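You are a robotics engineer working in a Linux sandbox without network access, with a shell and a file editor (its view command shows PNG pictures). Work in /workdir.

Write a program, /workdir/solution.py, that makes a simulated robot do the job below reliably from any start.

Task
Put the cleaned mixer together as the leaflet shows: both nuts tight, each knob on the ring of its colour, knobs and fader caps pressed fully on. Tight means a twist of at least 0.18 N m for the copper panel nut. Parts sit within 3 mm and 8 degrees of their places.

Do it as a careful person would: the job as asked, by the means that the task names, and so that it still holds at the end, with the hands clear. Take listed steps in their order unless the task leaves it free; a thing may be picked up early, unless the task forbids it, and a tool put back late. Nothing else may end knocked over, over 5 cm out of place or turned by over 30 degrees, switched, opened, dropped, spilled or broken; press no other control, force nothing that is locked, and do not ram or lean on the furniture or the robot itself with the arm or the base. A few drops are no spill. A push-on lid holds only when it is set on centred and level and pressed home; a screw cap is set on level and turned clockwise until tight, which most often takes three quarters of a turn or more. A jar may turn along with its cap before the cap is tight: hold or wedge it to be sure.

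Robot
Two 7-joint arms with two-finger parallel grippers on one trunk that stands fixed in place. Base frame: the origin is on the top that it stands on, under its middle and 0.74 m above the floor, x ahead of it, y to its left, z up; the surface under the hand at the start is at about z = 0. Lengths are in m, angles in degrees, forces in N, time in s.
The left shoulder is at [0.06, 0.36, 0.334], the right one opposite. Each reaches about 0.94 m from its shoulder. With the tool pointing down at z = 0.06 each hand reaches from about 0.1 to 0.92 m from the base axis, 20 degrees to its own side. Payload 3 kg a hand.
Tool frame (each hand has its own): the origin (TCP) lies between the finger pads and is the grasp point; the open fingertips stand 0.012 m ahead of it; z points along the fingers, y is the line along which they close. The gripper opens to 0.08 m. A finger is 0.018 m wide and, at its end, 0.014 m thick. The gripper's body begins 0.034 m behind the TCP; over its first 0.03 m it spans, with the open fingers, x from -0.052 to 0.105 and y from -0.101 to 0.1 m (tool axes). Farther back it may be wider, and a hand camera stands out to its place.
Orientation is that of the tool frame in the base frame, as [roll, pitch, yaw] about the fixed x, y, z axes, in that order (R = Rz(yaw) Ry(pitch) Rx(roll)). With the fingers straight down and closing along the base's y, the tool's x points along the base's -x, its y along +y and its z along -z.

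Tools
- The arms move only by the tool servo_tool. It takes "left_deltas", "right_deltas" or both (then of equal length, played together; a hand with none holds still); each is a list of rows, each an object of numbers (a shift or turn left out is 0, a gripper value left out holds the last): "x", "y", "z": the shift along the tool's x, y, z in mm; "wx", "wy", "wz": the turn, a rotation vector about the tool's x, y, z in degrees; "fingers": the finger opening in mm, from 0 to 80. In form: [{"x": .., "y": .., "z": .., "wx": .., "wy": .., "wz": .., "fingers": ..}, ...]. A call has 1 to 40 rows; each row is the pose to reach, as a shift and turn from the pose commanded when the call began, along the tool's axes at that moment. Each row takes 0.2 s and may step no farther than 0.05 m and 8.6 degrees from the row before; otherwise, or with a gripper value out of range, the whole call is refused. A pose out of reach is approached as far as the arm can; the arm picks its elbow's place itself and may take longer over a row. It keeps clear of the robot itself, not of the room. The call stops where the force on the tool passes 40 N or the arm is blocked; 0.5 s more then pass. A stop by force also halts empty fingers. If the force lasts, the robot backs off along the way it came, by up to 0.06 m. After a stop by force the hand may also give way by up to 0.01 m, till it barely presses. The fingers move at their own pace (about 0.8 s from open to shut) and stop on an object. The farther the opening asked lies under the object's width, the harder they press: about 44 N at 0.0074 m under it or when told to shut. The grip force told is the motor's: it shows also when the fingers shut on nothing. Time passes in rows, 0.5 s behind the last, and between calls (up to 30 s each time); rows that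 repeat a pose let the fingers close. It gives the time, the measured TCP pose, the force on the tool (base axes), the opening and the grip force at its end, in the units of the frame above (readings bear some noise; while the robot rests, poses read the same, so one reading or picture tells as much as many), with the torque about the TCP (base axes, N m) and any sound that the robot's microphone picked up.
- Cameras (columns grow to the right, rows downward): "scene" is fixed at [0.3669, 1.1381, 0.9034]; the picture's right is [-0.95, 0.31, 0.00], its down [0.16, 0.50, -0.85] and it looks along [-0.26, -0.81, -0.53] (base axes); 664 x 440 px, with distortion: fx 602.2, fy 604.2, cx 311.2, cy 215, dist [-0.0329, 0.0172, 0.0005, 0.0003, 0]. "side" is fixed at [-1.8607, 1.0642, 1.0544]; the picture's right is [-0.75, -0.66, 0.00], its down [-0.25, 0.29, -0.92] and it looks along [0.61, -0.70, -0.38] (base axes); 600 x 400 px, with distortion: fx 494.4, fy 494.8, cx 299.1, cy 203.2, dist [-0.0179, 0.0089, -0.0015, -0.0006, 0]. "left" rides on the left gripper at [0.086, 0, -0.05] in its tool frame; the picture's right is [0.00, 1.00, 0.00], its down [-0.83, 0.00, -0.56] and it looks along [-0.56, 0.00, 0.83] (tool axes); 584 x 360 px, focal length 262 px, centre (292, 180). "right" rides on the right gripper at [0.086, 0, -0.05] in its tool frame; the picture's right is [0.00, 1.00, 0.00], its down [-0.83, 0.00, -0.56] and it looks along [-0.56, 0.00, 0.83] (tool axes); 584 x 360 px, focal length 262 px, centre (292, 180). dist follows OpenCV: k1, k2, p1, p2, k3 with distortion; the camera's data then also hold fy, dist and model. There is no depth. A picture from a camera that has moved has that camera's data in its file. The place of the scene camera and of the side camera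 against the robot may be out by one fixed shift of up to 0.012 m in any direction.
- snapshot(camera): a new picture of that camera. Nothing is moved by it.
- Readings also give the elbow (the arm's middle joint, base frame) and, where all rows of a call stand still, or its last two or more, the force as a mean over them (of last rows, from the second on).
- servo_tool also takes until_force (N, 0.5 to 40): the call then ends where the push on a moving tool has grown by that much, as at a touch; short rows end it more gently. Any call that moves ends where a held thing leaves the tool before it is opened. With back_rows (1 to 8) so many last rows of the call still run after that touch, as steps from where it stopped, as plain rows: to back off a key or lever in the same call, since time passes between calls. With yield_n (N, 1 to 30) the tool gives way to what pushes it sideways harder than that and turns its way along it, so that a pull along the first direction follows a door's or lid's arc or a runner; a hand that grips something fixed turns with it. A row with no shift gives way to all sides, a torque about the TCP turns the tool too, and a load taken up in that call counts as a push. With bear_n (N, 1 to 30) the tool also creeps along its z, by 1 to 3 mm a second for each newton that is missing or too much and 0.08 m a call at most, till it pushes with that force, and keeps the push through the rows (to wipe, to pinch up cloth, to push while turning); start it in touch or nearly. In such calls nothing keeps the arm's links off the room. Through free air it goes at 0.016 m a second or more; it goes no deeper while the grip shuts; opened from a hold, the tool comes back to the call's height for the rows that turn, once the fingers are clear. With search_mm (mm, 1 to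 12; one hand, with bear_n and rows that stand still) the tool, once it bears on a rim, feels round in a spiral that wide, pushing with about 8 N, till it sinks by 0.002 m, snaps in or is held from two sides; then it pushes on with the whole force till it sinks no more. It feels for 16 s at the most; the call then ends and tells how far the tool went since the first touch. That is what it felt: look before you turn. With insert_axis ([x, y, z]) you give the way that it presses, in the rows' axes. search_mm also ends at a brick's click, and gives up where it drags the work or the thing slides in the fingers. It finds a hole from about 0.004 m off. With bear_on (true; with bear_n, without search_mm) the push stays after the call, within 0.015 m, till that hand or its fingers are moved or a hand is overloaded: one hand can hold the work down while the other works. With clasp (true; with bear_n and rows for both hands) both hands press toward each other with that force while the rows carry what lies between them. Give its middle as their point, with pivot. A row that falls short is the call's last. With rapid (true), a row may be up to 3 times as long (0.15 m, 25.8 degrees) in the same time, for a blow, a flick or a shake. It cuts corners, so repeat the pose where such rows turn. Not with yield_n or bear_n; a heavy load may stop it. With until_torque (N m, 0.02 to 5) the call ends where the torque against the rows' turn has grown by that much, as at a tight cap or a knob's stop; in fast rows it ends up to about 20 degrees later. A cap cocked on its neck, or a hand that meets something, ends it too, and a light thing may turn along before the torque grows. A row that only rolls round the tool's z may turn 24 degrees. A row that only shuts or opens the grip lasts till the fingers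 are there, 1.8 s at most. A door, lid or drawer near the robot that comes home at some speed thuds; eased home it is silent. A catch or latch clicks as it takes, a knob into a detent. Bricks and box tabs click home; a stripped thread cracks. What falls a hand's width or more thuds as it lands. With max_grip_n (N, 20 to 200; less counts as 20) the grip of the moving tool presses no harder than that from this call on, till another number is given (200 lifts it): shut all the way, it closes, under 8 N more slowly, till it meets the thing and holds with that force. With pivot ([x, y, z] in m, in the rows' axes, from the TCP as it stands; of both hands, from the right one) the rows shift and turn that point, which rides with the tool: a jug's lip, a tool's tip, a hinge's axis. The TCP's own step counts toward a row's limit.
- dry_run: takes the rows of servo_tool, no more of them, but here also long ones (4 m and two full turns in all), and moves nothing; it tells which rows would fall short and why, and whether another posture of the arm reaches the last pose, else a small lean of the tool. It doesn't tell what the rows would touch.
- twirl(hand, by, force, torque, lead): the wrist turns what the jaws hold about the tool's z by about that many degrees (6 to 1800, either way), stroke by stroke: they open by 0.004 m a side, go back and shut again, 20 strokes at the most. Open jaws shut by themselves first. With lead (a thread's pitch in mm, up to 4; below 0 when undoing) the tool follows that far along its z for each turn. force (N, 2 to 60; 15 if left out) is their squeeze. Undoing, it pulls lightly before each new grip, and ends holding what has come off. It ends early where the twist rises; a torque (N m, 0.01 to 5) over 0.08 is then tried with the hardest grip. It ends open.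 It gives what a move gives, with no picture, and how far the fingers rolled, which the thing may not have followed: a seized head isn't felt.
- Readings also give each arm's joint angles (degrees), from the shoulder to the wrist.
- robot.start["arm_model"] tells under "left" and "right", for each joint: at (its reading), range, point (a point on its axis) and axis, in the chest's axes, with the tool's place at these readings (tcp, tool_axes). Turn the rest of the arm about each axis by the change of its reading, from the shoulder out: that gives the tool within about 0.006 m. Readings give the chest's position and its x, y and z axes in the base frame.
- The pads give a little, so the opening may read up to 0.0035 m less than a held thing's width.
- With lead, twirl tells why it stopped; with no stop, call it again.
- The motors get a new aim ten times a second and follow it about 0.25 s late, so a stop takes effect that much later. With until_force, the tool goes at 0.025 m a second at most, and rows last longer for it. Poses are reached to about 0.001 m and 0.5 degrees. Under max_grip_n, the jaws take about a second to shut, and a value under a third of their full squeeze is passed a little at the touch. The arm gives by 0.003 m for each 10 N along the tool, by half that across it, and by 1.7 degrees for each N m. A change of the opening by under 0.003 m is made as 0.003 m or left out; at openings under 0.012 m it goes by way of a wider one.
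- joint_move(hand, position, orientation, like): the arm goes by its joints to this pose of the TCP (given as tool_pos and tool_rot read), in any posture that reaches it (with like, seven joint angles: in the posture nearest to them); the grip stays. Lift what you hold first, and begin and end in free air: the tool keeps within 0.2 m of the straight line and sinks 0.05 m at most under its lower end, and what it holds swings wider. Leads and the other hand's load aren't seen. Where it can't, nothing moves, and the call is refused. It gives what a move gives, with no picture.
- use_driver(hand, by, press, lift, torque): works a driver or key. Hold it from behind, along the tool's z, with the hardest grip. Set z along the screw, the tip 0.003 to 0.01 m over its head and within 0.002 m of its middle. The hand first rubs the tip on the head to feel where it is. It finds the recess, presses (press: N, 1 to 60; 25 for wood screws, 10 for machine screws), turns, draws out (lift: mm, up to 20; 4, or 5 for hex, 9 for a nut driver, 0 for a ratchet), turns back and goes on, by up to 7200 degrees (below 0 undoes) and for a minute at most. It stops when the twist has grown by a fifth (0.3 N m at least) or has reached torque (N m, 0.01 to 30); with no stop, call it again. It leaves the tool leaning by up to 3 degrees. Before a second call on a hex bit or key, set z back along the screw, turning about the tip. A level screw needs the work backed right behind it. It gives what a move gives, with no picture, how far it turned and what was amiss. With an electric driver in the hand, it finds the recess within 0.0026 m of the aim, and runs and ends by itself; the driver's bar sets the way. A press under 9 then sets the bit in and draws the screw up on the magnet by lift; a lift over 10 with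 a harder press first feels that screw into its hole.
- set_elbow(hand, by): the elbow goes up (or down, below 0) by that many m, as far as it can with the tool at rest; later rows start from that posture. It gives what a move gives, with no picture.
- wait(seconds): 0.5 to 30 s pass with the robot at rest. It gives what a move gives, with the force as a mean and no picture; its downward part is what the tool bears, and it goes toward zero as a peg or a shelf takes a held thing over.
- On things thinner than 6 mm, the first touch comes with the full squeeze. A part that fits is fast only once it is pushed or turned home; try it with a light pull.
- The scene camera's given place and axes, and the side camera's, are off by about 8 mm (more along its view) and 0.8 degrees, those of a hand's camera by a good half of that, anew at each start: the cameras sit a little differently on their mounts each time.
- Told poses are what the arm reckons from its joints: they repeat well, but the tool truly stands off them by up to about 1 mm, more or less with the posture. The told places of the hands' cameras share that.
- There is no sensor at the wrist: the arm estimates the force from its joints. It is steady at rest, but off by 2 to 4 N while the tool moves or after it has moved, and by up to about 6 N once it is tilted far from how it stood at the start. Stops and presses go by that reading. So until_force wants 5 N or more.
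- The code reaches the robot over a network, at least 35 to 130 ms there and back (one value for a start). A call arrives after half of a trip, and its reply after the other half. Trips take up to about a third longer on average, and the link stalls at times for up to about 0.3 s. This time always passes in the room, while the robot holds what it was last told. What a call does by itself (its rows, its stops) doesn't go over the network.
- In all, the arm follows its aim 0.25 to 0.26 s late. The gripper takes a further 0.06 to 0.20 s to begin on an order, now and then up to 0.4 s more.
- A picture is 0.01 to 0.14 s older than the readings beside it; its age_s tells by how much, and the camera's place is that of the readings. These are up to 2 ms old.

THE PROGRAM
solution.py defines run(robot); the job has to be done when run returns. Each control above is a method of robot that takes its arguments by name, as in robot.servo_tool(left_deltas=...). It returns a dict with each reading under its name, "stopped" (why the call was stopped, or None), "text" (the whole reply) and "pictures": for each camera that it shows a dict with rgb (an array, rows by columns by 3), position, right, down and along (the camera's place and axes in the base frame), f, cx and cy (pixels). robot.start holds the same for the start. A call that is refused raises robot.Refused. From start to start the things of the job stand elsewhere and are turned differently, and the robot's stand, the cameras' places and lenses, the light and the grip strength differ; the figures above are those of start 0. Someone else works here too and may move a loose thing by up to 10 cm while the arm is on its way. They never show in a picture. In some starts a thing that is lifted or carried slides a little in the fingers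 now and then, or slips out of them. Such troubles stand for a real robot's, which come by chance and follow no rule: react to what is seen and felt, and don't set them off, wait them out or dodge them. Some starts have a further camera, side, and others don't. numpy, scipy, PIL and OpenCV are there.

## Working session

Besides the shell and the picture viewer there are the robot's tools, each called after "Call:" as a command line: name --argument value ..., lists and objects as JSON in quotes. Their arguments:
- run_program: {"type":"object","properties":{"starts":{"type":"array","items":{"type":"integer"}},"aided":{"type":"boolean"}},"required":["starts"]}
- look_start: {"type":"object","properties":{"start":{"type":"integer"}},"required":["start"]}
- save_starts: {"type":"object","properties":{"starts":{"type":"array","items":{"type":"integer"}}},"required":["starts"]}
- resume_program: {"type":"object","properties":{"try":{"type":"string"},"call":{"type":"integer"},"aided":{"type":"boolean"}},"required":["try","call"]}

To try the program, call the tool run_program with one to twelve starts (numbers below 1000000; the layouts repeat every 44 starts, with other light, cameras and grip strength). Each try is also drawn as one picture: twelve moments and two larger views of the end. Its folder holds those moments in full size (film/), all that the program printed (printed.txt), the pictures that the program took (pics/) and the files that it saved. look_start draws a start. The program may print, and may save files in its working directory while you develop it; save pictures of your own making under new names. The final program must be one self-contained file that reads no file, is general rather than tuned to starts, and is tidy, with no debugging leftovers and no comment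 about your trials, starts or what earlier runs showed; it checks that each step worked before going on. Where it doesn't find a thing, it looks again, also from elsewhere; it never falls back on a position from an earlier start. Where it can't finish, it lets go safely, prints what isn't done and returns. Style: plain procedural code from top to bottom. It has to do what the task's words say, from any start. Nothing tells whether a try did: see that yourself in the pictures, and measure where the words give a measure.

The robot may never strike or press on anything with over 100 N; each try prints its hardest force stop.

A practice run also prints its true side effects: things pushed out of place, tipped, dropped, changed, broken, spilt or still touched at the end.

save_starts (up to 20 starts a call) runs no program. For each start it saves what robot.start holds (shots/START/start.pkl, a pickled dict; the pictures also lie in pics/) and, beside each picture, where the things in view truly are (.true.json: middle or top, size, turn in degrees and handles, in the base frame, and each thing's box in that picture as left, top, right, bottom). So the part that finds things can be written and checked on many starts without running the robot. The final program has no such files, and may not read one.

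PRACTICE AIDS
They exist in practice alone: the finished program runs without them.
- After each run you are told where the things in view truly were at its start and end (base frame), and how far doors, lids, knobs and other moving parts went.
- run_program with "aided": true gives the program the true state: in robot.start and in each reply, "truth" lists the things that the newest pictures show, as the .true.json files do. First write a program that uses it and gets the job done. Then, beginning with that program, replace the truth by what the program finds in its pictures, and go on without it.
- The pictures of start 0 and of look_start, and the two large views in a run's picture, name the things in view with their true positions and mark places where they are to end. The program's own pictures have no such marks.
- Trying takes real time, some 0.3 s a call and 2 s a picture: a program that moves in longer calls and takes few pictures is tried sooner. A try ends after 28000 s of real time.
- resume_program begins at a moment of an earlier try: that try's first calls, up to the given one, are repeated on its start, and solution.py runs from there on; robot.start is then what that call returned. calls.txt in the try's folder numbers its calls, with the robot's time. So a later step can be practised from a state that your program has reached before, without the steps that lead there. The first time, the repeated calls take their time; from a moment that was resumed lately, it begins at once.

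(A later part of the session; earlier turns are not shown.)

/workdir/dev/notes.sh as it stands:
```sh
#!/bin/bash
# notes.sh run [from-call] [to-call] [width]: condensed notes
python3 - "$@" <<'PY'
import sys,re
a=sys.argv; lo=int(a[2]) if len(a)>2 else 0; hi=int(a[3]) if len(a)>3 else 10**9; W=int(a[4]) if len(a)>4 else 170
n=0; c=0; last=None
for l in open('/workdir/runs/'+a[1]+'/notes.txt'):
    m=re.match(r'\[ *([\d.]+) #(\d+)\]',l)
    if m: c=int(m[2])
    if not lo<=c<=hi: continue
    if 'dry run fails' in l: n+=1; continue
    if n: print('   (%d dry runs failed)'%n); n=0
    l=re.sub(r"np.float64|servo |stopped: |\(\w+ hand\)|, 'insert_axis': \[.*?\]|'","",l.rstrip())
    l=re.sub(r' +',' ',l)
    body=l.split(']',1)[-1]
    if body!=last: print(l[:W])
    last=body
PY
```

```bash
cd /workdir && dev/notes.sh 015_start4 141 540 200 | grep -v -e "\[right\] 5 {} None" -e "grasp " | cut -c1-210
```

```text
[ 236.7 #141] found nut (289.1 149.4 19.0 | yaw -53.5 tilt 0.0) 0.87
[ 236.7 #141] found blue (224.7 -237.1 21.0 | yaw -0.3 tilt 0.0) 0.87
[ 236.7 #141] found nut (283.0 301.3 19.0 | yaw 12.2 tilt 0.0) 0.82
[ 236.7 #141] found blue (213.0 11.0 21.0 | yaw -19.0 tilt 0.0) 0.77
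[ 236.7 #141] found cap (183.1 -168.0 7.5 | yaw -4.4 tilt 0.0) 0.71
[ 236.7 #141] found cap (226.8 -277.1 19.5 | yaw 146.9 tilt 0.0) 0.71
[ 236.7 #141] found cap (179.3 -75.2 7.5 | yaw 47.9 tilt 0.0) 0.7
[ 236.7 #141] found blue (196.1 81.8 9.0 | yaw -11.4 tilt 0.0) 0.67
[ 236.7 #141] found white (306.9 88.2 21.0 | yaw 2.8 tilt 0.0) 0.55
[ 236.7 #141] found white (261.2 45.1 21.0 | yaw -24.0 tilt 0.0) 0.49
[ 236.7 #141] found white (192.0 -29.1 9.0 | yaw -16.2 tilt 180.0) 0.4
[ 236.7 #141] rejected nut (62.2 5.5 -1.0 | yaw -94.0 tilt 52.8) 0.3
[ 236.7 #141] rejected cap (212.6 10.1 22.4 | yaw 84.2 tilt 16.7) 0.29
[ 236.7 #141] rejected nut (142.9 470.8 11.8 | yaw -76.7 tilt 90.0) 0.28
[ 236.7 #141] CHECKPOINT step0
[ 264.2 #144] inspect nut (289.1 149.1 19.0 | yaw -86.3 tilt 0.0) 0.96 TRUE-est [-1.1 -0.1 -0. ] tilt 0/0
[ 271.4 #148] gripped 22.6 for 22.6 32.9 off [ 0.33 -0.12 0.4 ]
[ 276.0 #151] in hand nut [0.09 0.04 0.32] turn 1 0.96 -> 0.98 TRUE-est [-0.2 0.4 -0.7] tilt 1/0
[ 282.1 #155] [right] 22 {until_force: 7} row 10 : the force on the tool passed its limit at 40 N (the readings are from after the stop) pos [482. -91.7 76.9] F [0.0, -0.8, 0.5] M [0.04, 0.06, 0.04] w
[ 283.2 #156] [right] 13 {until_force: 7} row 3 : touch pos [481.8 -91.9 75.6] F [-1.1, -1.8, 0.9] M [-0.03, 0.06, 0.02] w 0.0226 32.9
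[ 283.2 #156] rests at 6.2
[ 286.9 #157] [right] 3 {bear_n: 6, search_mm: 4} row 3 : it sank and bears again, or is held from two sides pos [481.8 -91.8 75.5] F [-0.3, -0.7, 0.2] M [-0.06, 0.03, 0.04] w 0.0226 32.7
[ 286.9 #157] text: the right tool went since the first touch: [0.0, 0.0001, -0.0001]
[ 286.9 #157] after search 6.1 [-0.3 0.08]
[ 330.3 #188] [right] 6 {until_force: 7} row 5 : touch pos [481.7 -91.8 74.3] F [-1.1, -0.8, 0.0] M [0.04, 0.01, 0.01] w 0.0226 33.1
[ 421.9 #253] [right] 12 {until_torque: 0.2} None pos [481.6 -92.5 70.5] F [-1.3, -3.5, 1.2] M [0.0, -0.01, -0.07] w 0.0226 32.9
[ 428.8 #258] [right] 12 {until_torque: 0.2} row 3 : the torque grew by the amount asked pos [481.6 -91.7 69.6] F [-1.4, -1.5, 0.0] M [0.29, -0.04, 0.08] w 0.0229 33.1
[ 436.5 #263] [right] 10 {} None pos [481.8 -92.2 69.8] F [-3.9, -0.7, -0.1] M [0.09, -0.03, 0.03] w 0.0231 33.2
[ 446.9 #268] [right] 20 {until_torque: 0.2} None pos [481.3 -92.1 69.6] F [-0.9, 0.8, 0.3] M [-0.06, -0.06, -0.06] w 0.0229 33.2
[ 455.6 #273] [right] 12 {until_torque: 0.2} None pos [481.3 -92.4 70. ] F [-2.6, -2.8, 1.3] M [-0.07, -0.04, 0.01] w 0.0229 33.0
[ 465.9 #278] [right] 12 {until_torque: 0.2} None pos [481.6 -93. 69. ] F [-1.2, -3.3, 0.1] M [0.02, 0.05, 0.07] w 0.0231 32.9
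[ 474.2 #283] [right] 12 {until_torque: 0.2} None pos [481.7 -93.3 69. ] F [-1.6, -4.2, 1.5] M [-0.07, 0.04, -0.06] w 0.0231 32.3
[ 483.1 #288] [right] 12 {until_torque: 0.2} row 11 : the torque grew by the amount asked pos [481.3 -92.4 69.2] F [0.0, -1.9, 2.4] M [-0.02, 0.11, 0.0] w 0.0226 33.1
[ 490.8 #293] [right] 10 {} None pos [482.4 -92.1 68.9] F [-0.5, 0.8, 1.0] M [-0.1, -0.11, 0.07] w 0.0229 32.6
[ 499.0 #298] [right] 20 {until_torque: 0.2} row 8 : the torque grew by the amount asked pos [482.5 -91.2 69.3] F [0.4, 0.0, 0.7] M [-0.04, -0.06, -0.21] w 0.0226 33.4
[ 499.0 #298] tight after 23 strokes
[ 501.5 #300] CHECKPOINT step1
[ 506.1 #303] inspect nut (284.7 301.0 19.0 | yaw 19.8 tilt 0.0) 0.95 TRUE-est [-0.7 -0. -0. ] tilt 0/0
[ 513.3 #307] gripped 23.1 for 22.6 33.1 off [ 0.03 -0.11 0.1 ]
[ 517.7 #310] in hand nut [-0.15 -0.07 -0.09] turn 2 0.96 -> 0.97 TRUE-est [-0.9 0.1 -0. ] tilt 0/0
[ 524.8 #314] [right] 22 {until_force: 7} row 13 : touch pos [481.1 89.9 75. ] F [-1.5, -0.5, 2.8] M [0.02, -0.2, 0.06] w 0.0231 32.7
[ 526.2 #315] [right] 11 {until_force: 7} row 5 : touch pos [481.1 89.9 75. ] F [-1.5, -0.4, 2.6] M [0.01, -0.21, 0.06] w 0.0231 32.7
[ 526.2 #315] rests at 5.2
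[ 537.5 #316] [right] 3 {bear_n: 6, search_mm: 4} row 3 : it sank and bears again, or is held from two sides pos [479.5 89.8 75.3] F [1.3, -1.5, 0.9] M [0.13, 0.07, -0.05] w 0.0229 32.8
[ 537.5 #316] text: the right tool went since the first touch: [-0.0015, -0.0002, 0.0001]
[ 537.5 #316] after search 5.5 [-1.58 -0.24]
[ 580.6 #347] [right] 7 {until_force: 7} row 3 : touch pos [480.2 89.9 73.8] F [0.3, -0.1, -0.4] M [-0.08, 0.04, 0.01] w 0.0229 32.7
[ 671.2 #412] [right] 12 {until_torque: 0.2} None pos [479.8 90.9 70.8] F [2.3, 1.5, 0.9] M [0.11, 0.06, -0.02] w 0.0226 32.2
[ 680.5 #417] [right] 12 {until_torque: 0.2} None pos [480.5 90.6 70.3] F [2.7, 2.0, 1.0] M [-0.02, 0.06, -0.04] w 0.0226 33.3
[ 688.6 #422] [right] 12 {until_torque: 0.2} None pos [480.1 90.5 70.1] F [1.8, 3.4, 0.7] M [-0.11, 0.04, -0.16] w 0.0226 33.0
[ 697.2 #427] [right] 12 {until_torque: 0.2} None pos [479.7 91.1 69.8] F [1.6, 2.4, 0.9] M [-0.03, -0.04, 0.04] w 0.0226 32.9
[ 706.2 #432] [right] 12 {until_torque: 0.2} None pos [480.2 90.6 69.6] F [1.9, 4.6, 0.7] M [-0.2, 0.05, -0.05] w 0.0226 32.9
[ 714.7 #437] [right] 12 {until_torque: 0.2} None pos [480.9 90.3 69.5] F [4.1, -1.9, 0.7] M [-0.15, 0.15, 0.02] w 0.0226 33.1
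[ 720.8 #442] [right] 12 {until_torque: 0.2} row 2 : the torque grew by the amount asked pos [480.1 89. 69.9] F [1.0, -0.5, 0.9] M [-0.21, 0.05, -0.21] w 0.0226 32.6
[ 728.7 #447] [right] 10 {} None pos [479.7 90. 69.5] F [0.3, 1.0, 0.1] M [-0.07, 0.04, -0.02] w 0.0229 32.9
[ 735.1 #452] [right] 20 {until_torque: 0.2} row 2 : the torque grew by the amount asked pos [480.2 89. 69.7] F [0.1, -0.9, -0.4] M [-0.11, -0.09, -0.24] w 0.0231 33.2
[ 735.1 #452] tight after 24 strokes
[ 737.6 #454] CHECKPOINT step2
[ 741.3 #457] inspect blue (212.5 10.6 21.0 | yaw -4.4 tilt 0.0) 0.88 TRUE-est [-0.5 0.4 -0. ] tilt 0/0
[ 748.9 #461] gripped 15.3 for 15.7 33.0 off [ 0.13 0.25 -0.2 ]
[ 752.8 #464] in hand blue [-0.38 -0.06 -0.39] turn 5 0.66 -> 0.70 TRUE-est [-0.6 -0.1 -0.3] tilt 1/0
[ 761.0 #468] [right] 22 {until_force: 7} row 19 : touch pos [453.4 -55.8 74.2] F [-0.3, -0.4, 2.7] M [0.0, -0.03, 0.06] w 0.0153 32.3
[ 761.0 #468] rests at 1.3
[ 762.5 #469] [right] 5 {bear_n: 20} None pos [454. -55.6 73.2] F [-6.1, -4.4, 18.5] M [-0.11, -0.01, 0.03] w 0.0153 33.2
[ 764.1 #470] [right] 5 {bear_n: 28} None pos [454.9 -55.7 69.3] F [-6.9, -7.9, 27.7] M [-0.12, 0.04, 0.07] w 0.0151 33.2
[ 764.1 #470] text: heard: snap
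[ 764.1 #470] pressed to -3.6 [heard: snap]
[ 767.6 #472] CHECKPOINT step3
[ 771.4 #475] inspect blue (195.3 82.0 9.0 | yaw -33.2 tilt 0.0) 0.91 TRUE-est [-0.3 -0. -0. ] tilt 0/0
[ 779.2 #479] gripped 15.6 for 15.8 33.1 off [-0.17 0.17 -0.1 ]
[ 783.3 #482] in hand blue [-0.25 -0.16 -0.42] turn 4 0.72 -> 0.76 TRUE-est [-0.2 0.3 0.1] tilt 0/0
[ 791.5 #486] [right] 21 {until_force: 7} row 20 : touch pos [453.4 -1. 74.2] F [-0.6, -0.2, 1.0] M [-0.03, -0.08, 0.02] w 0.0156 32.4
[ 791.5 #486] rests at 1.0
[ 793.0 #487] [right] 5 {bear_n: 20} None pos [453.8 -0.4 73. ] F [-5.4, -3.5, 19.3] M [-0.12, -0.03, 0.02] w 0.0153 32.6
[ 794.5 #488] [right] 5 {bear_n: 28} None pos [454.1 -0.4 69.3] F [-5.6, -6.0, 29.1] M [-0.28, 0.06, 0.06] w 0.0151 32.7
[ 794.5 #488] text: heard: snap
[ 794.5 #488] pressed to -3.9 [heard: snap]
[ 798.0 #490] CHECKPOINT step4
[ 813.2 #496] inspect blue (224.6 -236.7 21.0 | yaw 12.1 tilt 0.0) 0.72 TRUE-est [-0.6 -0.3 -0. ] tilt 0/0
[ 820.7 #500] gripped 15.6 for 15.7 33.0 off [-0.81 0.09 -0.2 ]
[ 825.9 #503] in hand blue [-1.17 -0.02 1.28] turn 1 0.45 -> 0.48 TRUE-est [ 0.5 -0.4 -0.1] tilt 1/0
[ 834.2 #507] [left] 21 {until_force: 7} row 19 : touch pos [452.6 53.8 74. ] F [1.0, -0.7, 1.8] M [0.08, 0.14, -0.02] w 0.0156 32.9
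[ 834.2 #507] rests at 1.3
[ 835.7 #508] [left] 5 {bear_n: 20} None pos [452.8 53.5 72.9] F [-3.3, 3.2, 20.0] M [0.19, 0.13, 0.02] w 0.0153 33.2
[ 837.3 #509] [left] 5 {bear_n: 28} None pos [453.3 53.6 68.8] F [-7.0, 5.2, 28.6] M [0.39, 0.24, -0.01] w 0.0151 32.9
[ 837.3 #509] text: heard: snap
[ 837.3 #509] pressed to -3.9 [heard: snap]
[ 840.7 #511] CHECKPOINT step5
[ 844.8 #515] inspect white (259.8 45.2 21.0 | yaw -3.8 tilt 0.0) 0.84 TRUE-est [ 0.2 -0.2 -0. ] tilt 0/0
[ 852.8 #519] gripped 15.3 for 15.7 32.8 off [-0.22 -0. 0.3 ]
[ 856.4 #522] in hand white [-1.02 0.09 -3.34] turn 47 -0.38 -> 0.03 TRUE-est [ 0.4 0.2 -0.3] tilt 0/0
[ 863.4 #526] [left] 22 {until_force: 7} row 6 : touch pos [420.6 -56.2 83.8] F [-1.8, -1.5, 0.7] M [0.18, -0.06, -0.1] w 0.0153 32.9
[ 864.7 #527] [left] 20 {until_force: 7} row 4 : touch pos [420.6 -56.3 83.5] F [-1.4, -0.9, 0.0] M [0.11, 0.03, -0.03] w 0.0153 33.0
[ 864.7 #527] rests at 14.0
[ 875.2 #528] [left] 3 {bear_n: 6, search_mm: 4} row 3 : it sank and bears again, or is held from two sides pos [410.2 -53.8 72.8] F [-1.0, -1.5, 2.0] M [0.22, -0.38, -0.04] w 0.0151 32.7
[ 875.2 #528] text: the left tool went since the first touch: [-0.0102, 0.0025, -0.0106]
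[ 875.2 #528] after search 3.3 [-10.74 2.16]
[ 876.8 #529] [left] 5 {bear_n: 20} None pos [405.7 -53.2 70.3] F [6.6, 3.0, 20.1] M [0.27, -0.26, -0.12] w 0.0151 33.2
[ 877.9 #530] [left] 5 {bear_n: 28} row 3 : the force on the tool passed its limit at 46 N (the readings are from after the stop) pos [403.2 -53.7 69.4] F [-0.4, -1.6, 2.3] M [0.26, -0.16, -0.16] w 0.
[ 879.4 #531] [left] 5 {bear_n: 30} None pos [402.9 -53.7 69.2] F [13.0, 3.5, 29.4] M [0.37, -0.28, -0.24] w 0.0151 32.7
[ 879.4 #531] pressed to -0.3 []
[ 891.9 #537] fingertip press []
[ 893.1 #538] CHECKPOINT step6
```

```bash
cd /workdir && ls -la runs/015_*/ | grep -e log.pkl -e '^runs' ; du -sh runs pics shots; ls runs/005_start10 runs/013_start4
```

```text
runs/015_start1/:
runs/015_start14/:
runs/015_start15/:
-rw-r--r--  1 agent agent 34853102 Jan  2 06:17 log.pkl
runs/015_start18/:
runs/015_start19/:
runs/015_start3/:
runs/015_start4/:
runs/015_start9/:
-rw-r--r--  1 agent agent 39923337 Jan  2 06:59 log.pkl
389M	runs
1.8M	pics
83M	shots
runs/005_start10:
calls.txt
film.png
log.pkl
printed.txt
solution.py

runs/013_start4:
calls.txt
cp_cards.pkl
cp_panel.pkl
cp_step0.pkl
cp_survey.pkl
film.png
log.pkl
notes.txt
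printed.txt
solution.py
```

```bash
cd /workdir && dev/notes.sh 015_start4 609 716 220 | grep -v -e "\[right\] 5 {} None" -e "grasp " | cut -c1-220 | sed 's/the force on the tool passed its limit/LIMIT/; s/(the readings are from after the stop)//' | tail -62
```

```text
[1056.2 #622] [left] 21 {until_force: 7} row 6 : touch pos [375.2 -50.6 87.6] F [1.1, -0.6, 3.3] M [0.22, 0.15, 0.1] w 0.0213 33.2
[1057.6 #623] [left] 19 {until_force: 7} row 5 : touch pos [375.4 -50.6 87.6] F [0.6, -0.8, 3.2] M [0.26, 0.11, 0.11] w 0.0213 32.7
[1057.6 #623] rests at 13.1
[1060.8 #624] [left] 3 {bear_n: 6, search_mm: 4} row 3 : LIMIT at 40 N  pos [372.8 -48.5 87.1] F [1.3, 0.1, 0.5] M [0.25, 0.22, 0.04] w 0.0213 33.1
[1060.8 #624] text: the left tool went since the first touch: [-0.0026, 0.0018, -0.0004]
[1060.8 #624] after search 12.6 [-2.61 2.03]
[1063.4 #627] in hand cap [-0.3 -0.03 0.03] turn 1 0.74 -> 0.77 TRUE-est [0.2 3.7 2.6] tilt 9/0 dyaw 0
[1068.8 #631] [left] 21 {until_force: 7} row 6 : touch pos [377.1 -50.8 87.3] F [0.2, 0.3, 2.2] M [0.17, 0.11, 0.15] w 0.0213 32.8
[1070.3 #632] [left] 18 {until_force: 7} row 5 : touch pos [377. -50.7 87.2] F [0.3, 0.5, 1.5] M [0.09, 0.07, 0.08] w 0.0213 32.9
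[1070.3 #632] rests at 12.7
[1087.2 #633] [left] 3 {bear_n: 6, search_mm: 4} None pos [381.3 -59.2 83.7] F [-0.4, 1.2, 7.9] M [0.06, -0.27, 0.05] w 0.0213 33.0
[1087.2 #633] text: the left tool went since the first touch: [0.0041, -0.0084, -0.0033]
[1087.2 #633] after search 9.2 [ 3.89 -8.7 ]
[1090.0 #636] in hand cap [-0.06 -0.03 0.05] turn 1 0.78 -> 0.79 TRUE-est [0.3 3.8 2.4] tilt 9/0 dyaw 0
[1096.8 #640] [left] 22 {until_force: 7} row 14 : touch pos [373.5 -51.4 82.9] F [0.6, -1.9, 2.0] M [0.48, 0.13, 0.08] w 0.0213 33.1
[1098.5 #641] [left] 14 {until_force: 7} row 6 : touch pos [373.9 -51.4 83. ] F [1.7, -1.2, 1.9] M [0.26, 0.18, 0.06] w 0.0213 32.8
[1098.5 #641] rests at 8.5
[1115.4 #642] [left] 3 {bear_n: 6, search_mm: 4} None pos [375.9 -54.5 82.2] F [1.5, 0.5, 7.4] M [0.14, 0.16, 0.09] w 0.0213 33.0
[1115.4 #642] text: the left tool went since the first touch: [0.0021, -0.0032, -0.0007]
[1115.4 #642] after search 7.7 [ 2.49 -3.94]
[1118.3 #645] set down cap (251 -53 29.4 yaw -90 pitch -15) cost 18
[1128.8 #652] inspect cap (251.1 -57.6 19.5 | yaw 1.0 tilt 0.0) 0.85 TRUE-est [-0.1 -0.4 0.5] tilt 0/0 dyaw -1
[1135.8 #656] gripped 21.6 for 21.0 33.4 off [-0.22 -0.06 0.8 ]
[1139.2 #659] in hand cap [0.02 0.08 0.52] turn 14 0.66 -> 0.71 TRUE-est [-0.4 0.5 0.5] tilt 0/0 dyaw 1
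[1145.7 #663] [left] 22 {until_force: 7} row 11 : touch pos [375.5 -54.7 82. ] F [1.3, -0.5, 2.5] M [0.27, 0.21, 0.16] w 0.0216 33.1
[1147.3 #664] [left] 15 {until_force: 7} row 5 : touch pos [376. -54.4 81.9] F [-0.6, 0.0, 2.4] M [0.21, 0.01, 0.07] w 0.0216 32.9
[1147.3 #664] rests at 8.9
[1155.7 #665] [left] 3 {bear_n: 6, search_mm: 4} row 3 : it sank and bears again, or is held from two sides pos [372. -52.9 74.1] F [1.6, 0.4, 2.6] M [0.29, 0.16, 0.17] w 0.0213 32.9
[1155.7 #665] text: the left tool went since the first touch: [-0.0037, 0.0016, -0.0078]
[1155.7 #665] after search 1.1 [-3.49 1.4 ]
[1157.3 #666] [left] 5 {bear_n: 20} None pos [372.2 -53.9 72.5] F [-2.4, 5.2, 18.9] M [0.57, 0.29, 0.27] w 0.0216 32.5
[1158.8 #667] [left] 5 {bear_n: 28} None pos [372.4 -54.7 71.3] F [-2.6, 7.2, 21.4] M [0.57, 0.27, 0.27] w 0.0216 33.4
[1160.4 #668] [left] 5 {bear_n: 30} None pos [372.5 -55. 70.9] F [-5.2, 8.7, 26.4] M [0.42, 0.29, 0.22] w 0.0216 32.9
[1160.4 #668] pressed to -2.1 []
[1171.4 #673] [left] 13 {until_force: 7} row 13 : touch pos [375.9 -57.1 83.6] F [-0.2, -1.3, 2.8] M [0.32, -0.01, -0.04] w 0.0 25.2
[1174.7 #674] text: heard: snap
[1174.7 #674] fingertip press [heard: snap]
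[1175.9 #675] CHECKPOINT step9
[1179.1 #678] inspect cap (182.3 -167.8 7.5 | yaw 174.0 tilt 0.0) 0.87 TRUE-est [-0.3 -0.2 0.5] tilt 0/0 dyaw -0
[1187.2 #682] gripped 13.5 for 13.0 32.9 off [ 0.08 -0.34 0. ]
[1191.4 #685] in hand cap [0.03 0.01 0.21] turn 3 0.51 -> 0.52 TRUE-est [-0.3 -0.3 0.3] tilt 0/0 dyaw 0
[1198.0 #689] [left] 22 {until_force: 7} row 12 : touch pos [374.4 -1.3 79.5] F [0.8, -0.6, 1.5] M [0.09, 0.18, 0.12] w 0.0135 32.6
[1199.4 #690] [left] 13 {until_force: 7} row 4 : touch pos [374.5 -1.6 79.5] F [0.7, -0.3, 1.2] M [0.09, 0.06, 0.09] w 0.0135 33.0
[1199.4 #690] rests at 7.8
[1204.2 #691] [left] 3 {bear_n: 6, search_mm: 4} row 3 : it sank and bears again, or is held from two sides pos [371.6 0.8 72.8] F [0.3, -1.2, 1.6] M [0.25, 0.06, 0.1] w 0.0135 33.3
[1204.2 #691] text: the left tool went since the first touch: [-0.0032, 0.0025, -0.0067]
[1204.2 #691] after search 1.1 [-3.26 2.28]
[1205.8 #692] [left] 5 {bear_n: 20} None pos [371.6 -0.2 72.1] F [-3.8, 2.7, 19.1] M [0.35, 0.11, 0.1] w 0.0135 33.1
[1207.3 #693] [left] 5 {bear_n: 28} None pos [371.8 -0.3 71.6] F [-4.1, 4.9, 29.0] M [0.23, 0.17, 0.06] w 0.0135 33.0
[1207.3 #693] text: heard: snap
[1207.3 #693] pressed to -0.1 [heard: snap]
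[1210.7 #695] CHECKPOINT step10
[1216.7 #698] inspect cap (226.7 -277.1 19.5 | yaw 149.7 tilt 0.0) 0.93 TRUE-est [0.3 0.1 0.5] tilt 0/0 dyaw -2
[1224.5 #702] gripped 21.6 for 21.0 32.9 off [ 0.06 -0.31 -0. ]
[1229.0 #705] in hand cap [-0.79 -0.06 0.4 ] turn 6 0.74 -> 0.77 TRUE-est [ 0.4 -0.1 0.5] tilt 1/0 dyaw 1
[1235.0 #709] [left] 22 {until_force: 7} row 9 : touch pos [374.5 52.4 82.2] F [0.4, -0.4, 1.8] M [0.1, 0.15, -0.01] w 0.0216 32.6
[1236.7 #710] [left] 16 {until_force: 7} row 6 : touch pos [374.8 52.3 82.2] F [0.4, 0.6, 1.4] M [-0.11, 0.07, 0.15] w 0.0216 33.0
[1236.7 #710] rests at 10.7
[1241.2 #711] [left] 3 {bear_n: 6, search_mm: 4} row 3 : LIMIT at 380 N  pos [350.5 70.3 102.3] F [1.5, 0.3, -0.6] M [0.03, 0.12, 0.0] w 0.0216 33.2
[1241.2 #711] text: the left tool went since the first touch: [-0.0245, 0.0179, 0.0202]
[1241.2 #711] after search 30.8 [-23.45 17.03]
[1244.2 #714] in hand cap [-0.66 -0.01 0.56] turn 6 0.71 -> 0.72 TRUE-est [-0.4 -0.5 0. ] tilt 1/0 dyaw 1
```

```bash
cd /workdir && for s in 9 19 1 18 14 15; do echo == $s; grep -h 'in hand [a-z]' runs/015_start$s/notes.txt | sed 's/^[^]]*] in hand //; s/TRUE-est/T/' | tr -s ' ' | cut -c1-100; done
```

```text
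== 9
nut [-0.71 0.03 0.98] turn 0 0.96 -> 1.01 T [-0.2 -0. -0.3] tilt 0/0
nut [ 0.35 -0.04 1.15] turn 1 0.84 -> 0.97 T [ 1.3 -0.3 0.2] tilt 0/0
blue [-0.82 -0. 0.9 ] turn 3 0.71 -> 0.81 T [ 1.6 -0.2 -0.1] tilt 0/0
blue [ 0.3 -0.04 0.23] turn 1 0.80 -> 0.89 T [ 0.1 0.1 -0.3] tilt 0/0
blue [-0.81 -0.03 1.98] turn 3 0.57 -> 0.79 T [ 1.1 0.4 -0.8] tilt 0/0
white [-0.28 -0.1 0.54] turn 2 -0.14 -> -0.06 T [-0.3 -0.4 -0.2] tilt 1/0
white [-0.31 -0.01 -0.05] turn 1 -0.22 -> -0.20 T [ 0.7 -0. 0.2] tilt 1/0
white [-0.5 -0.08 0.45] turn 2 -0.43 -> -0.38 T [ 0.6 -0.4 -0.3] tilt 0/0
cap [ 1.22 -0.07 -0.07] turn 6 0.57 -> 0.62 T [-0.5 -0.4 -0.3] tilt 0/0 dyaw -0
cap [ 0.85 -0.17 1.62] turn 4 0.32 -> 0.60 T [ 0.6 0.1 -1.2] tilt 1/0 dyaw 0
cap [-0.18 -0.05 0.38] turn 4 0.80 -> 0.80 T [-0.1 -2.3 -0.1] tilt 0/0 dyaw 1
== 19
nut [-0.26 0.01 0.91] turn 0 0.93 -> 1.00 T [ 0.2 -0.1 0.1] tilt 0/0
nut [-0.16 0.04 0.27] turn 2 0.97 -> 0.99 T [0.4 0.1 0.4] tilt 0/0
blue [-0.7 -0.07 0.41] turn 4 0.83 -> 0.88 T [1.4 0.3 0. ] tilt 0/0
blue [ 0.01 -0.02 0.75] turn 1 0.68 -> 0.77 T [-1.3 -0.8 -0.6] tilt 0/0
blue [-1.02 0.09 0.68] turn 3 0.82 -> 0.87 T [ 0.9 -0.1 0.3] tilt 1/0
white [-1.52 -0.06 1.47] turn 3 0.30 -> 0.41 T [ 1.3 0.5 -0.2] tilt 1/0
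white [ 0.17 0.13 -0.13] turn 2 0.09 -> 0.10 T [-1. -1. -0.2] tilt 1/0
white [-0.74 0.14 -0.19] turn 1 -0.39 -> -0.27 T [-0.5 -0.9 0.4] tilt 0/0
cap [-1.36 -0.14 0.09] turn 2 0.76 -> 0.81 T [-0.3 -1. -0.1] tilt 0/0 dyaw 1
cap [-0.52 -0.05 0.51] turn 0 0.84 -> 0.84 T [-0.2 -0.2 -0.5] tilt 0/0 dyaw -1
cap [ 0.21 -0.08 0.04] turn 4 0.59 -> 0.61 T [-0.6 -0.5 -0.1] tilt 0/0 dyaw 0
== 1
nut [0.1 0.07 0.03] turn 0 1.02 -> 1.02 T [-0.8 -0.6 -0. ] tilt 1/0
nut [-0.29 0.03 -0.39] turn 0 0.97 -> 1.02 T [ 0.3 -0.1 -0.2] tilt 1/0
blue [-0.05 0.06 0.15] turn 2 0.85 -> 0.89 T [-0.2 -0.3 -0.2] tilt 0/0
blue [ 0.29 0.04 -0.22] turn 1 0.87 -> 0.89 T [-1.4 -0.2 -0.3] tilt 0/0
blue [-0.15 0.19 0.35] turn 1 0.84 -> 0.90 T [-0.9 0.1 0. ] tilt 1/0
white [-0.18 -0.02 -0.16] turn 3 0.61 -> 0.62 T [ 0.1 -0.6 -0.7] tilt 1/0
white [-0.22 0.02 0.29] turn 4 0.52 -> 0.58 T [-0.9 -0.2 -0.2] tilt 1/0
white [-0.43 -0.04 -0.31] turn 4 0.51 -> 0.54 T [-0.2 -0.2 -0.5] tilt 0/0
cap [ 0. -0. 0.3] turn 5 0.57 -> 0.60 T [ 1.2 -0.5 -0.3] tilt 1/0 dyaw -0
cap [-0.01 -0.23 0.03] turn 2 0.80 -> 0.84 T [-0.1 -1. 0.4] tilt 1/0 dyaw -1
cap [-0.01 -0.18 -0.12] turn 1 0.83 -> 0.86 T [-0.1 -1. 0.1] tilt 0/0 dyaw 1
== 18
nut [-0.43 -0.03 0.33] turn 0 1.02 -> 1.02 T [-0. -0.8 -0.3] tilt 1/0
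nut [-0.27 -0.03 0.71] turn 1 0.96 -> 1.00 T [-0.6 -0.4 0. ] tilt 0/0
blue [-1.39 0.18 -0.26] turn 3 0.53 -> 0.61 T [ 0.4 -0.1 0.5] tilt 0/0
blue [-1.76 0.04 0.02] turn 3 0.44 -> 0.51 T [ 0.5 0.2 -0.5] tilt 0/0
blue [ 0.14 0.07 -0.72] turn 6 0.73 -> 0.81 T [ 1. 0.1 -1.1] tilt 0/0
white [ 0.21 0.11 -0.11] turn 3 -0.45 -> -0.42 T [ 0.2 -0.6 0. ] tilt 0/0
white [0.59 0.12 2.15] turn 33 -0.87 -> -0.73 T [-0.5 0.1 -0.6] tilt 0/0
white [ 0.6 0.1 -1.02] turn 4 -0.47 -> -0.40 T [ 0.5 0. -0.1] tilt 0/0
cap [-0.33 0.12 -0.05] turn 9 0.72 -> 0.78 T [0.1 0.2 0.3] tilt 0/0 dyaw 0
cap [-1.9 -0.02 1.22] turn 5 0.72 -> 0.78 T [-0.8 -0.6 0.3] tilt 0/0 dyaw 0
cap [-0.09 -0.09 -0.2 ] turn 4 0.53 -> 0.61 T [-0.1 0.1 0.4] tilt 0/0 dyaw 1
== 14
nut [0.04 0.01 0.39] turn 0 1.01 -> 1.04 T [-0.6 -0.6 -0. ] tilt 1/0
nut [-0.3 -0.01 -0.08] turn 1 0.98 -> 1.00 T [ 0.1 -0. 0.1] tilt 0/0
blue [-0.57 -0.09 -0.39] turn 4 0.82 -> 0.85 T [ 0.6 0. -0.7] tilt 0/0
blue [-0.42 0.02 -0.48] turn 4 0.76 -> 0.82 T [-0.5 0.2 -0.4] tilt 0/0
== 15
nut [-0.18 0.03 0.72] turn 1 0.95 -> 1.01 T [-0.4 -0.3 -0.2] tilt 0/0
nut [ 0.14 -0.08 2.01] turn 1 0.77 -> 0.99 T [-1.5 -0.9 -0.5] tilt 0/0
```

```bash
cd /workdir && for s in 9 19 1 18 14; do echo == $s; grep -h -e 'rests at' -e 'after search' -e 'pressed to' -e fingertip -e 'tight after' -e 'CHECKPOINT step' -e 'final' -e 'set down' runs/015_start$s/notes.txt | sed 's/^[^]]*] //; s/CHECKPOINT step/\n#/; s/rests at/r/; s/after search/s/; s/pressed to/p/; s/heard: //; s/np.float[0-9]*//g' | tr -s ' ' | awk 'BEGIN{ORS=" "} /^$/{printf "\n"; next} {print}'; echo; done
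```

```text
== 9

#0 r 5.7 s 5.6 [-0.16 -0.1 ] tight after 21 strokes 
#1 r 5.9 s 5.7 [-0.93 -0.04] tight after 23 strokes 
#2 r 11.4 s 0.2 [-1.33 1.2 ] p -1.0 ['snap'] 
#3 r 0.6 p -4.0 ['snap'] 
#4 r 0.9 p -0.6 ['snap'] 
#5 r 0.8 p -4.8 ['snap'] 
#6 r 11.9 s 0.8 [-0.41 1.99] p -0.1 ['snap'] 
#7 r 1.2 p -3.3 ['snap'] 
#8 r 1.0 p -0.4 ['snap'] 
#9 r 1.5 p 0.0 ['snap'] 
#10 set down cap (310 -177 30.1 yaw -90 pitch -24) cost 9 r 9.2 s 2.4 [0.45 2.15] p 0.9 ['snap'] final [('nut', (0.71)), ('nut', (0.77)), ('blue', (0.5)), ('blue', (0.47)), ('blue', (0.74)), ('white', (-0.8)), ('white', (-1.1)), ('white', (-1.1)), ('cap', (0.51)), ('cap', (0.71)), ('cap', (0.77))] 
== 19

#0 r 5.7 s 5.7 [-0.48 0.33] tight after 18 strokes 
#1 r 6.1 s 6.0 [-0.19 -0.2 ] tight after 23 strokes 
#2 r 1.3 p -1.6 ['snap'] 
#3 r -0.3 p -1.6 ['snap'] 
#4 r 0.9 p -0.3 ['snap'] 
#5 r 11.4 s 0.4 [0.06 0.02] p -0.8 ['snap'] 
#6 r 0.5 p -3.9 ['snap'] 
#7 set down white (361 240 28.8 yaw -180 pitch 47) cost 18 set down white (390 330 28.5 yaw -180 pitch 52) cost 34 r 0.2 p -0.8 ['snap'] 
#8 r -0.2 p -1.5 ['snap'] 
#9 r 0.1 p -1.2 ['snap'] 
#10 set down cap (344 -239 29.9 yaw -150 pitch -28) cost 10 set down cap (375 -268 29.0 yaw -150 pitch -28) cost 48 r 0.4 p -0.8 ['snap'] final [('nut', -9), ('nut', -9), ('blue', (0.63)), ('blue', (0.76)), ('blue', (0.8)), ('white', (0.37)), ('white', (0.65)), ('white', (0.16)), ('cap', (0.79)), ('cap', (0.87)), ('cap', (0.88))] 
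== 1

#0 r 5.2 s 5.0 [-2.92 -2.72] tight after 22 strokes 
#1 r 5.8 s 4.0 [ 0.73 -2.54] tight after 23 strokes 
#2 r 12.3 s 0.9 [-2.57 -2.02] p -1.2 ['snap'] 
#3 r 10.5 s -0.3 [-0.3 -1.82] p -1.8 ['snap'] 
#4 r 10.4 s -0.6 [ 0.39 -1.92] p -2.4 ['snap'] 
#5 r 11.0 s 0.7 [-2. -1.18] p -4.0 ['snap'] 
#6 r 0.5 p -1.7 ['snap'] 
#7 r 0.7 p -4.4 ['snap'] 
#8 set down cap (281 -150 27.6 yaw -150 pitch 0) cost 3 r 8.4 s 1.4 [-3.62 0.05] p 0.0 ['snap'] 
#9 r 7.4 s 0.4 [-0.65 1.16] p -0.9 ['snap'] 
#10 set down cap (363 -244 28.5 yaw -150 pitch 52) cost 39 r 1.2 p 0.0 ['snap'] final [('nut', -9), ('nut', -9), ('blue', (0.29)), ('blue', (0.4)), ('blue', (0.19)), ('white', (0.25)), ('white', (0.61)), ('white', (0.2)), ('cap', (0.46)), ('cap', (0.88)), ('cap', (0.79))] 
== 18

#0 r 5.5 s 5.7 [-0.69 -0.23] tight after 24 strokes 
#1 r 5.1 s 5.1 [ 0.1 -0.4] tight after 24 strokes 
#2 r 0.6 p -0.7 ['snap'] 
#3 r 0.1 p -1.1 ['snap'] 
#4 r 1.9 p 0.1 ['snap'] 
#5 r 11.7 s 0.9 [-0.27 -1.17] p -0.8 ['snap'] 
#6 r 11.6 s 4.3 [-3.05 -1. ] p 0.8 [] fingertip press ['snap'] 
#7 r 1.3 p -0.4 ['snap'] 
#8 r 0.9 p -1.5 [] fingertip press ['snap'] 
#9 set down cap (405 -377 29.3 yaw 150 pitch 41) cost 19 set down cap (379 -231 28.3 yaw -90 pitch 15) cost 4 r -0.7 p -2.1 ['snap'] 
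#10 set down cap (414 -412 28.5 yaw -30 pitch 52) cost 17 r 0.6 p -0.6 ['snap'] final [('nut', (0.75)), ('nut', (0.88)), ('blue', (0.69)), ('blue', (0.65)), ('blue', (0.62)), ('white', (-0.43)), ('white', (-0.62)), ('white', (-0.76)), ('cap', (0.77)), ('cap', (0.8)), ('cap', (0.87))] 
== 14

#0 r 6.3 s 6.2 [ 0.26 -0.07] tight after 23 strokes 
#1 r 5.7 s 5.5 [ 0.12 -0.03] tight after 23 strokes 
#2 r 0.9 p -4.5 ['snap'] 
#3 r 1.2 p -1.9 ['snap'] 
#4 set down blue (361 -243 28.5 yaw -150 pitch 52) cost 137 
```

```bash
cd /workdir && dev/notes.sh 015_start15 140 300 200 | grep -v -e "\[right\] 5 {} None" -e found -e rejected | cut -c1-200 | sed 's/the force on the tool passed its limit/LIMIT/; s/(the readings are from after the stop)//' | head -70
```

```text
[ 220.1 #142] measured panel left (415.0 -99.6 55.9 | yaw 0.3 tilt 0.2) 0.85
[ 244.0 #154] CHECKPOINT step0
[ 266.0 #157] grasp nut left (186 -121 14.5 yaw -165 pitch 0) straight cost 11 open 35
[ 274.1 #160] inspect nut (184.1 -120.9 7.0 | yaw 10.5 tilt 180.0) 0.36 TRUE-est [ 0.9 -0.1 -0. ] tilt 0/180
[ 274.1 #161] grasp nut left (187 -120 17.7 yaw -165 pitch -28) move cost 247 open 35
[ 282.0 #164] gripped 23.0 for 22.6 24.8 off [-0.7 -0.1 0.32]
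[ 283.1 #166] set down nut (389 -339 28.7 yaw -180 pitch 52) cost 139
[ 291.9 #169] [left] 17 {until_force: 7} row 17 : touch pos [ 388.8 -339.4 28.1] F [-0.6, 4.1, 0.5] M [-0.17, 0.05, -0.41] w 0.0227 24.7
[ 304.7 #175] grasp nut right (405 -339 29.1 yaw -0 pitch 47) move cost 156 open 35
[ 308.0 #177] inspect nut (397.7 -338.7 23.8 | yaw -91.2 tilt 90.0) 0.84 TRUE-est [ 0.3 -0.3 0.2] tilt 90/90
[ 313.2 #180] grasp nut left (392 -339 28.5 yaw 179 pitch 52) move cost 148 open 35
[ 323.0 #183] inspect nut (396.9 -338.9 23.8 | yaw -90.3 tilt 90.0) 0.74 TRUE-est [ 1.1 -0.1 0.2] tilt 90/90
[ 323.0 #184] grasp nut left (391 -339 28.5 yaw 180 pitch 52) move cost 148 open 35
[ 330.5 #187] gripped 22.7 for 22.6 24.9 off [ 0. 0.83 -0.28]
[ 331.6 #189] set down nut (401 -336 28.8 yaw -120 pitch -28) cost 25
[ 352.2 #197] grasp nut right (400 -339 29.6 yaw 30 pitch 0) straight cost 11 open 35
[ 355.3 #199] inspect nut False -0.75 TRUE-est [ 36.7 -67.6 -4.8] tilt 0/90
[ 355.3 #199] lost nut near [ 0.41 -0.34 0.02]
[ 360.4 #204] grasp nut right (449 -402 26.5 yaw 0 pitch 0) straight cost 11 open 35
[ 367.8 #206] inspect nut (448.9 -402.6 19.0 | yaw -9.2 tilt 0.0) 0.98 TRUE-est [ 0.1 -0.4 -0. ] tilt 0/0
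[ 367.8 #207] grasp nut right (449 -403 26.5 yaw 0 pitch 0) straight cost 11 open 35
[ 375.2 #210] gripped 23.0 for 22.6 25.3 off [ 0.6 -0.12 -0.8 ]
[ 378.8 #213] in hand nut [-0.18 0.03 0.72] turn 1 0.95 -> 1.01 TRUE-est [-0.4 -0.3 -0.2] tilt 0/0
[ 385.5 #217] [right] 21 {until_force: 7} row 12 : touch pos [ 482.1 -189.6 74.9] F [-1.9, 2.0, 1.1] M [-0.29, -0.15, -0.05] w 0.0227 25.0
[ 386.9 #218] [right] 12 {until_force: 7} row 5 : touch pos [ 482.2 -189.6 74.9] F [-1.7, 2.0, 1.1] M [-0.32, -0.15, -0.03] w 0.0227 25.1
[ 386.9 #218] rests at 6.9
[ 404.1 #219] [right] 3 {bear_n: 6, search_mm: 4} None pos [ 478.4 -192.5 75. ] F [3.9, -7.0, 5.6] M [-0.02, -0.04, 0.0] w 0.0227 24.6
[ 404.1 #219] text: the right tool went since the first touch: [-0.0037, -0.0028, 0.0001]
[ 404.1 #219] after search 7.0 [-2.9 -2.64]
[ 406.9 #222] in hand nut [ 0.14 -0.08 2.01] turn 1 0.77 -> 0.99 TRUE-est [-1.5 -0.9 -0.5] tilt 0/0
[ 413.9 #226] [right] 21 {until_force: 7} row 14 : touch pos [ 483.7 -189.7 76.1] F [0.3, 1.4, 0.9] M [-0.22, 0.04, -0.09] w 0.0227 24.5
[ 415.3 #227] [right] 12 {until_force: 7} row 4 : touch pos [ 483.5 -190.5 76. ] F [-1.3, -0.4, 0.6] M [-0.05, -0.06, -0.11] w 0.0227 24.8
[ 415.3 #227] rests at 5.9
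[ 428.6 #228] [right] 3 {bear_n: 6, search_mm: 4} row 3 : it sank and bears again, or is held from two sides pos [ 491.1 -184.8 69.4] F [-0.5, -0.8, 0.9] M [-0.01, -0.09, -0.06] w 0.0227 25.1
[ 428.6 #228] text: the right tool went since the first touch: [0.0075, 0.0056, -0.0065]
[ 428.6 #228] after search -0.7 [7.76 4.94]
[ 463.9 #253] nut lost 0.0
[ 463.9 #253] lost nut near [ 0.49 -0.18 0.07]
[ 469.9 #258] no grasp for nut (544.8 -180.1 9.5 | yaw -98.4 tilt 64.6)
[ 469.9 #259] grasp nut right (498 -587 20.5 yaw -67 pitch 0) move cost 209 open 35
[ 482.0 #261] inspect nut False 0.18 TRUE-est [ 42.2 406.1 0.2] tilt 65/90
[ 482.0 #261] lost nut near [ 0.5 -0.59 0.01]
[ 487.3 #265] no grasp for nut (544.8 -180.1 9.5 | yaw -98.4 tilt 64.6)
[ 495.2 #267] END the nut at (66, -91) mm is not on
```

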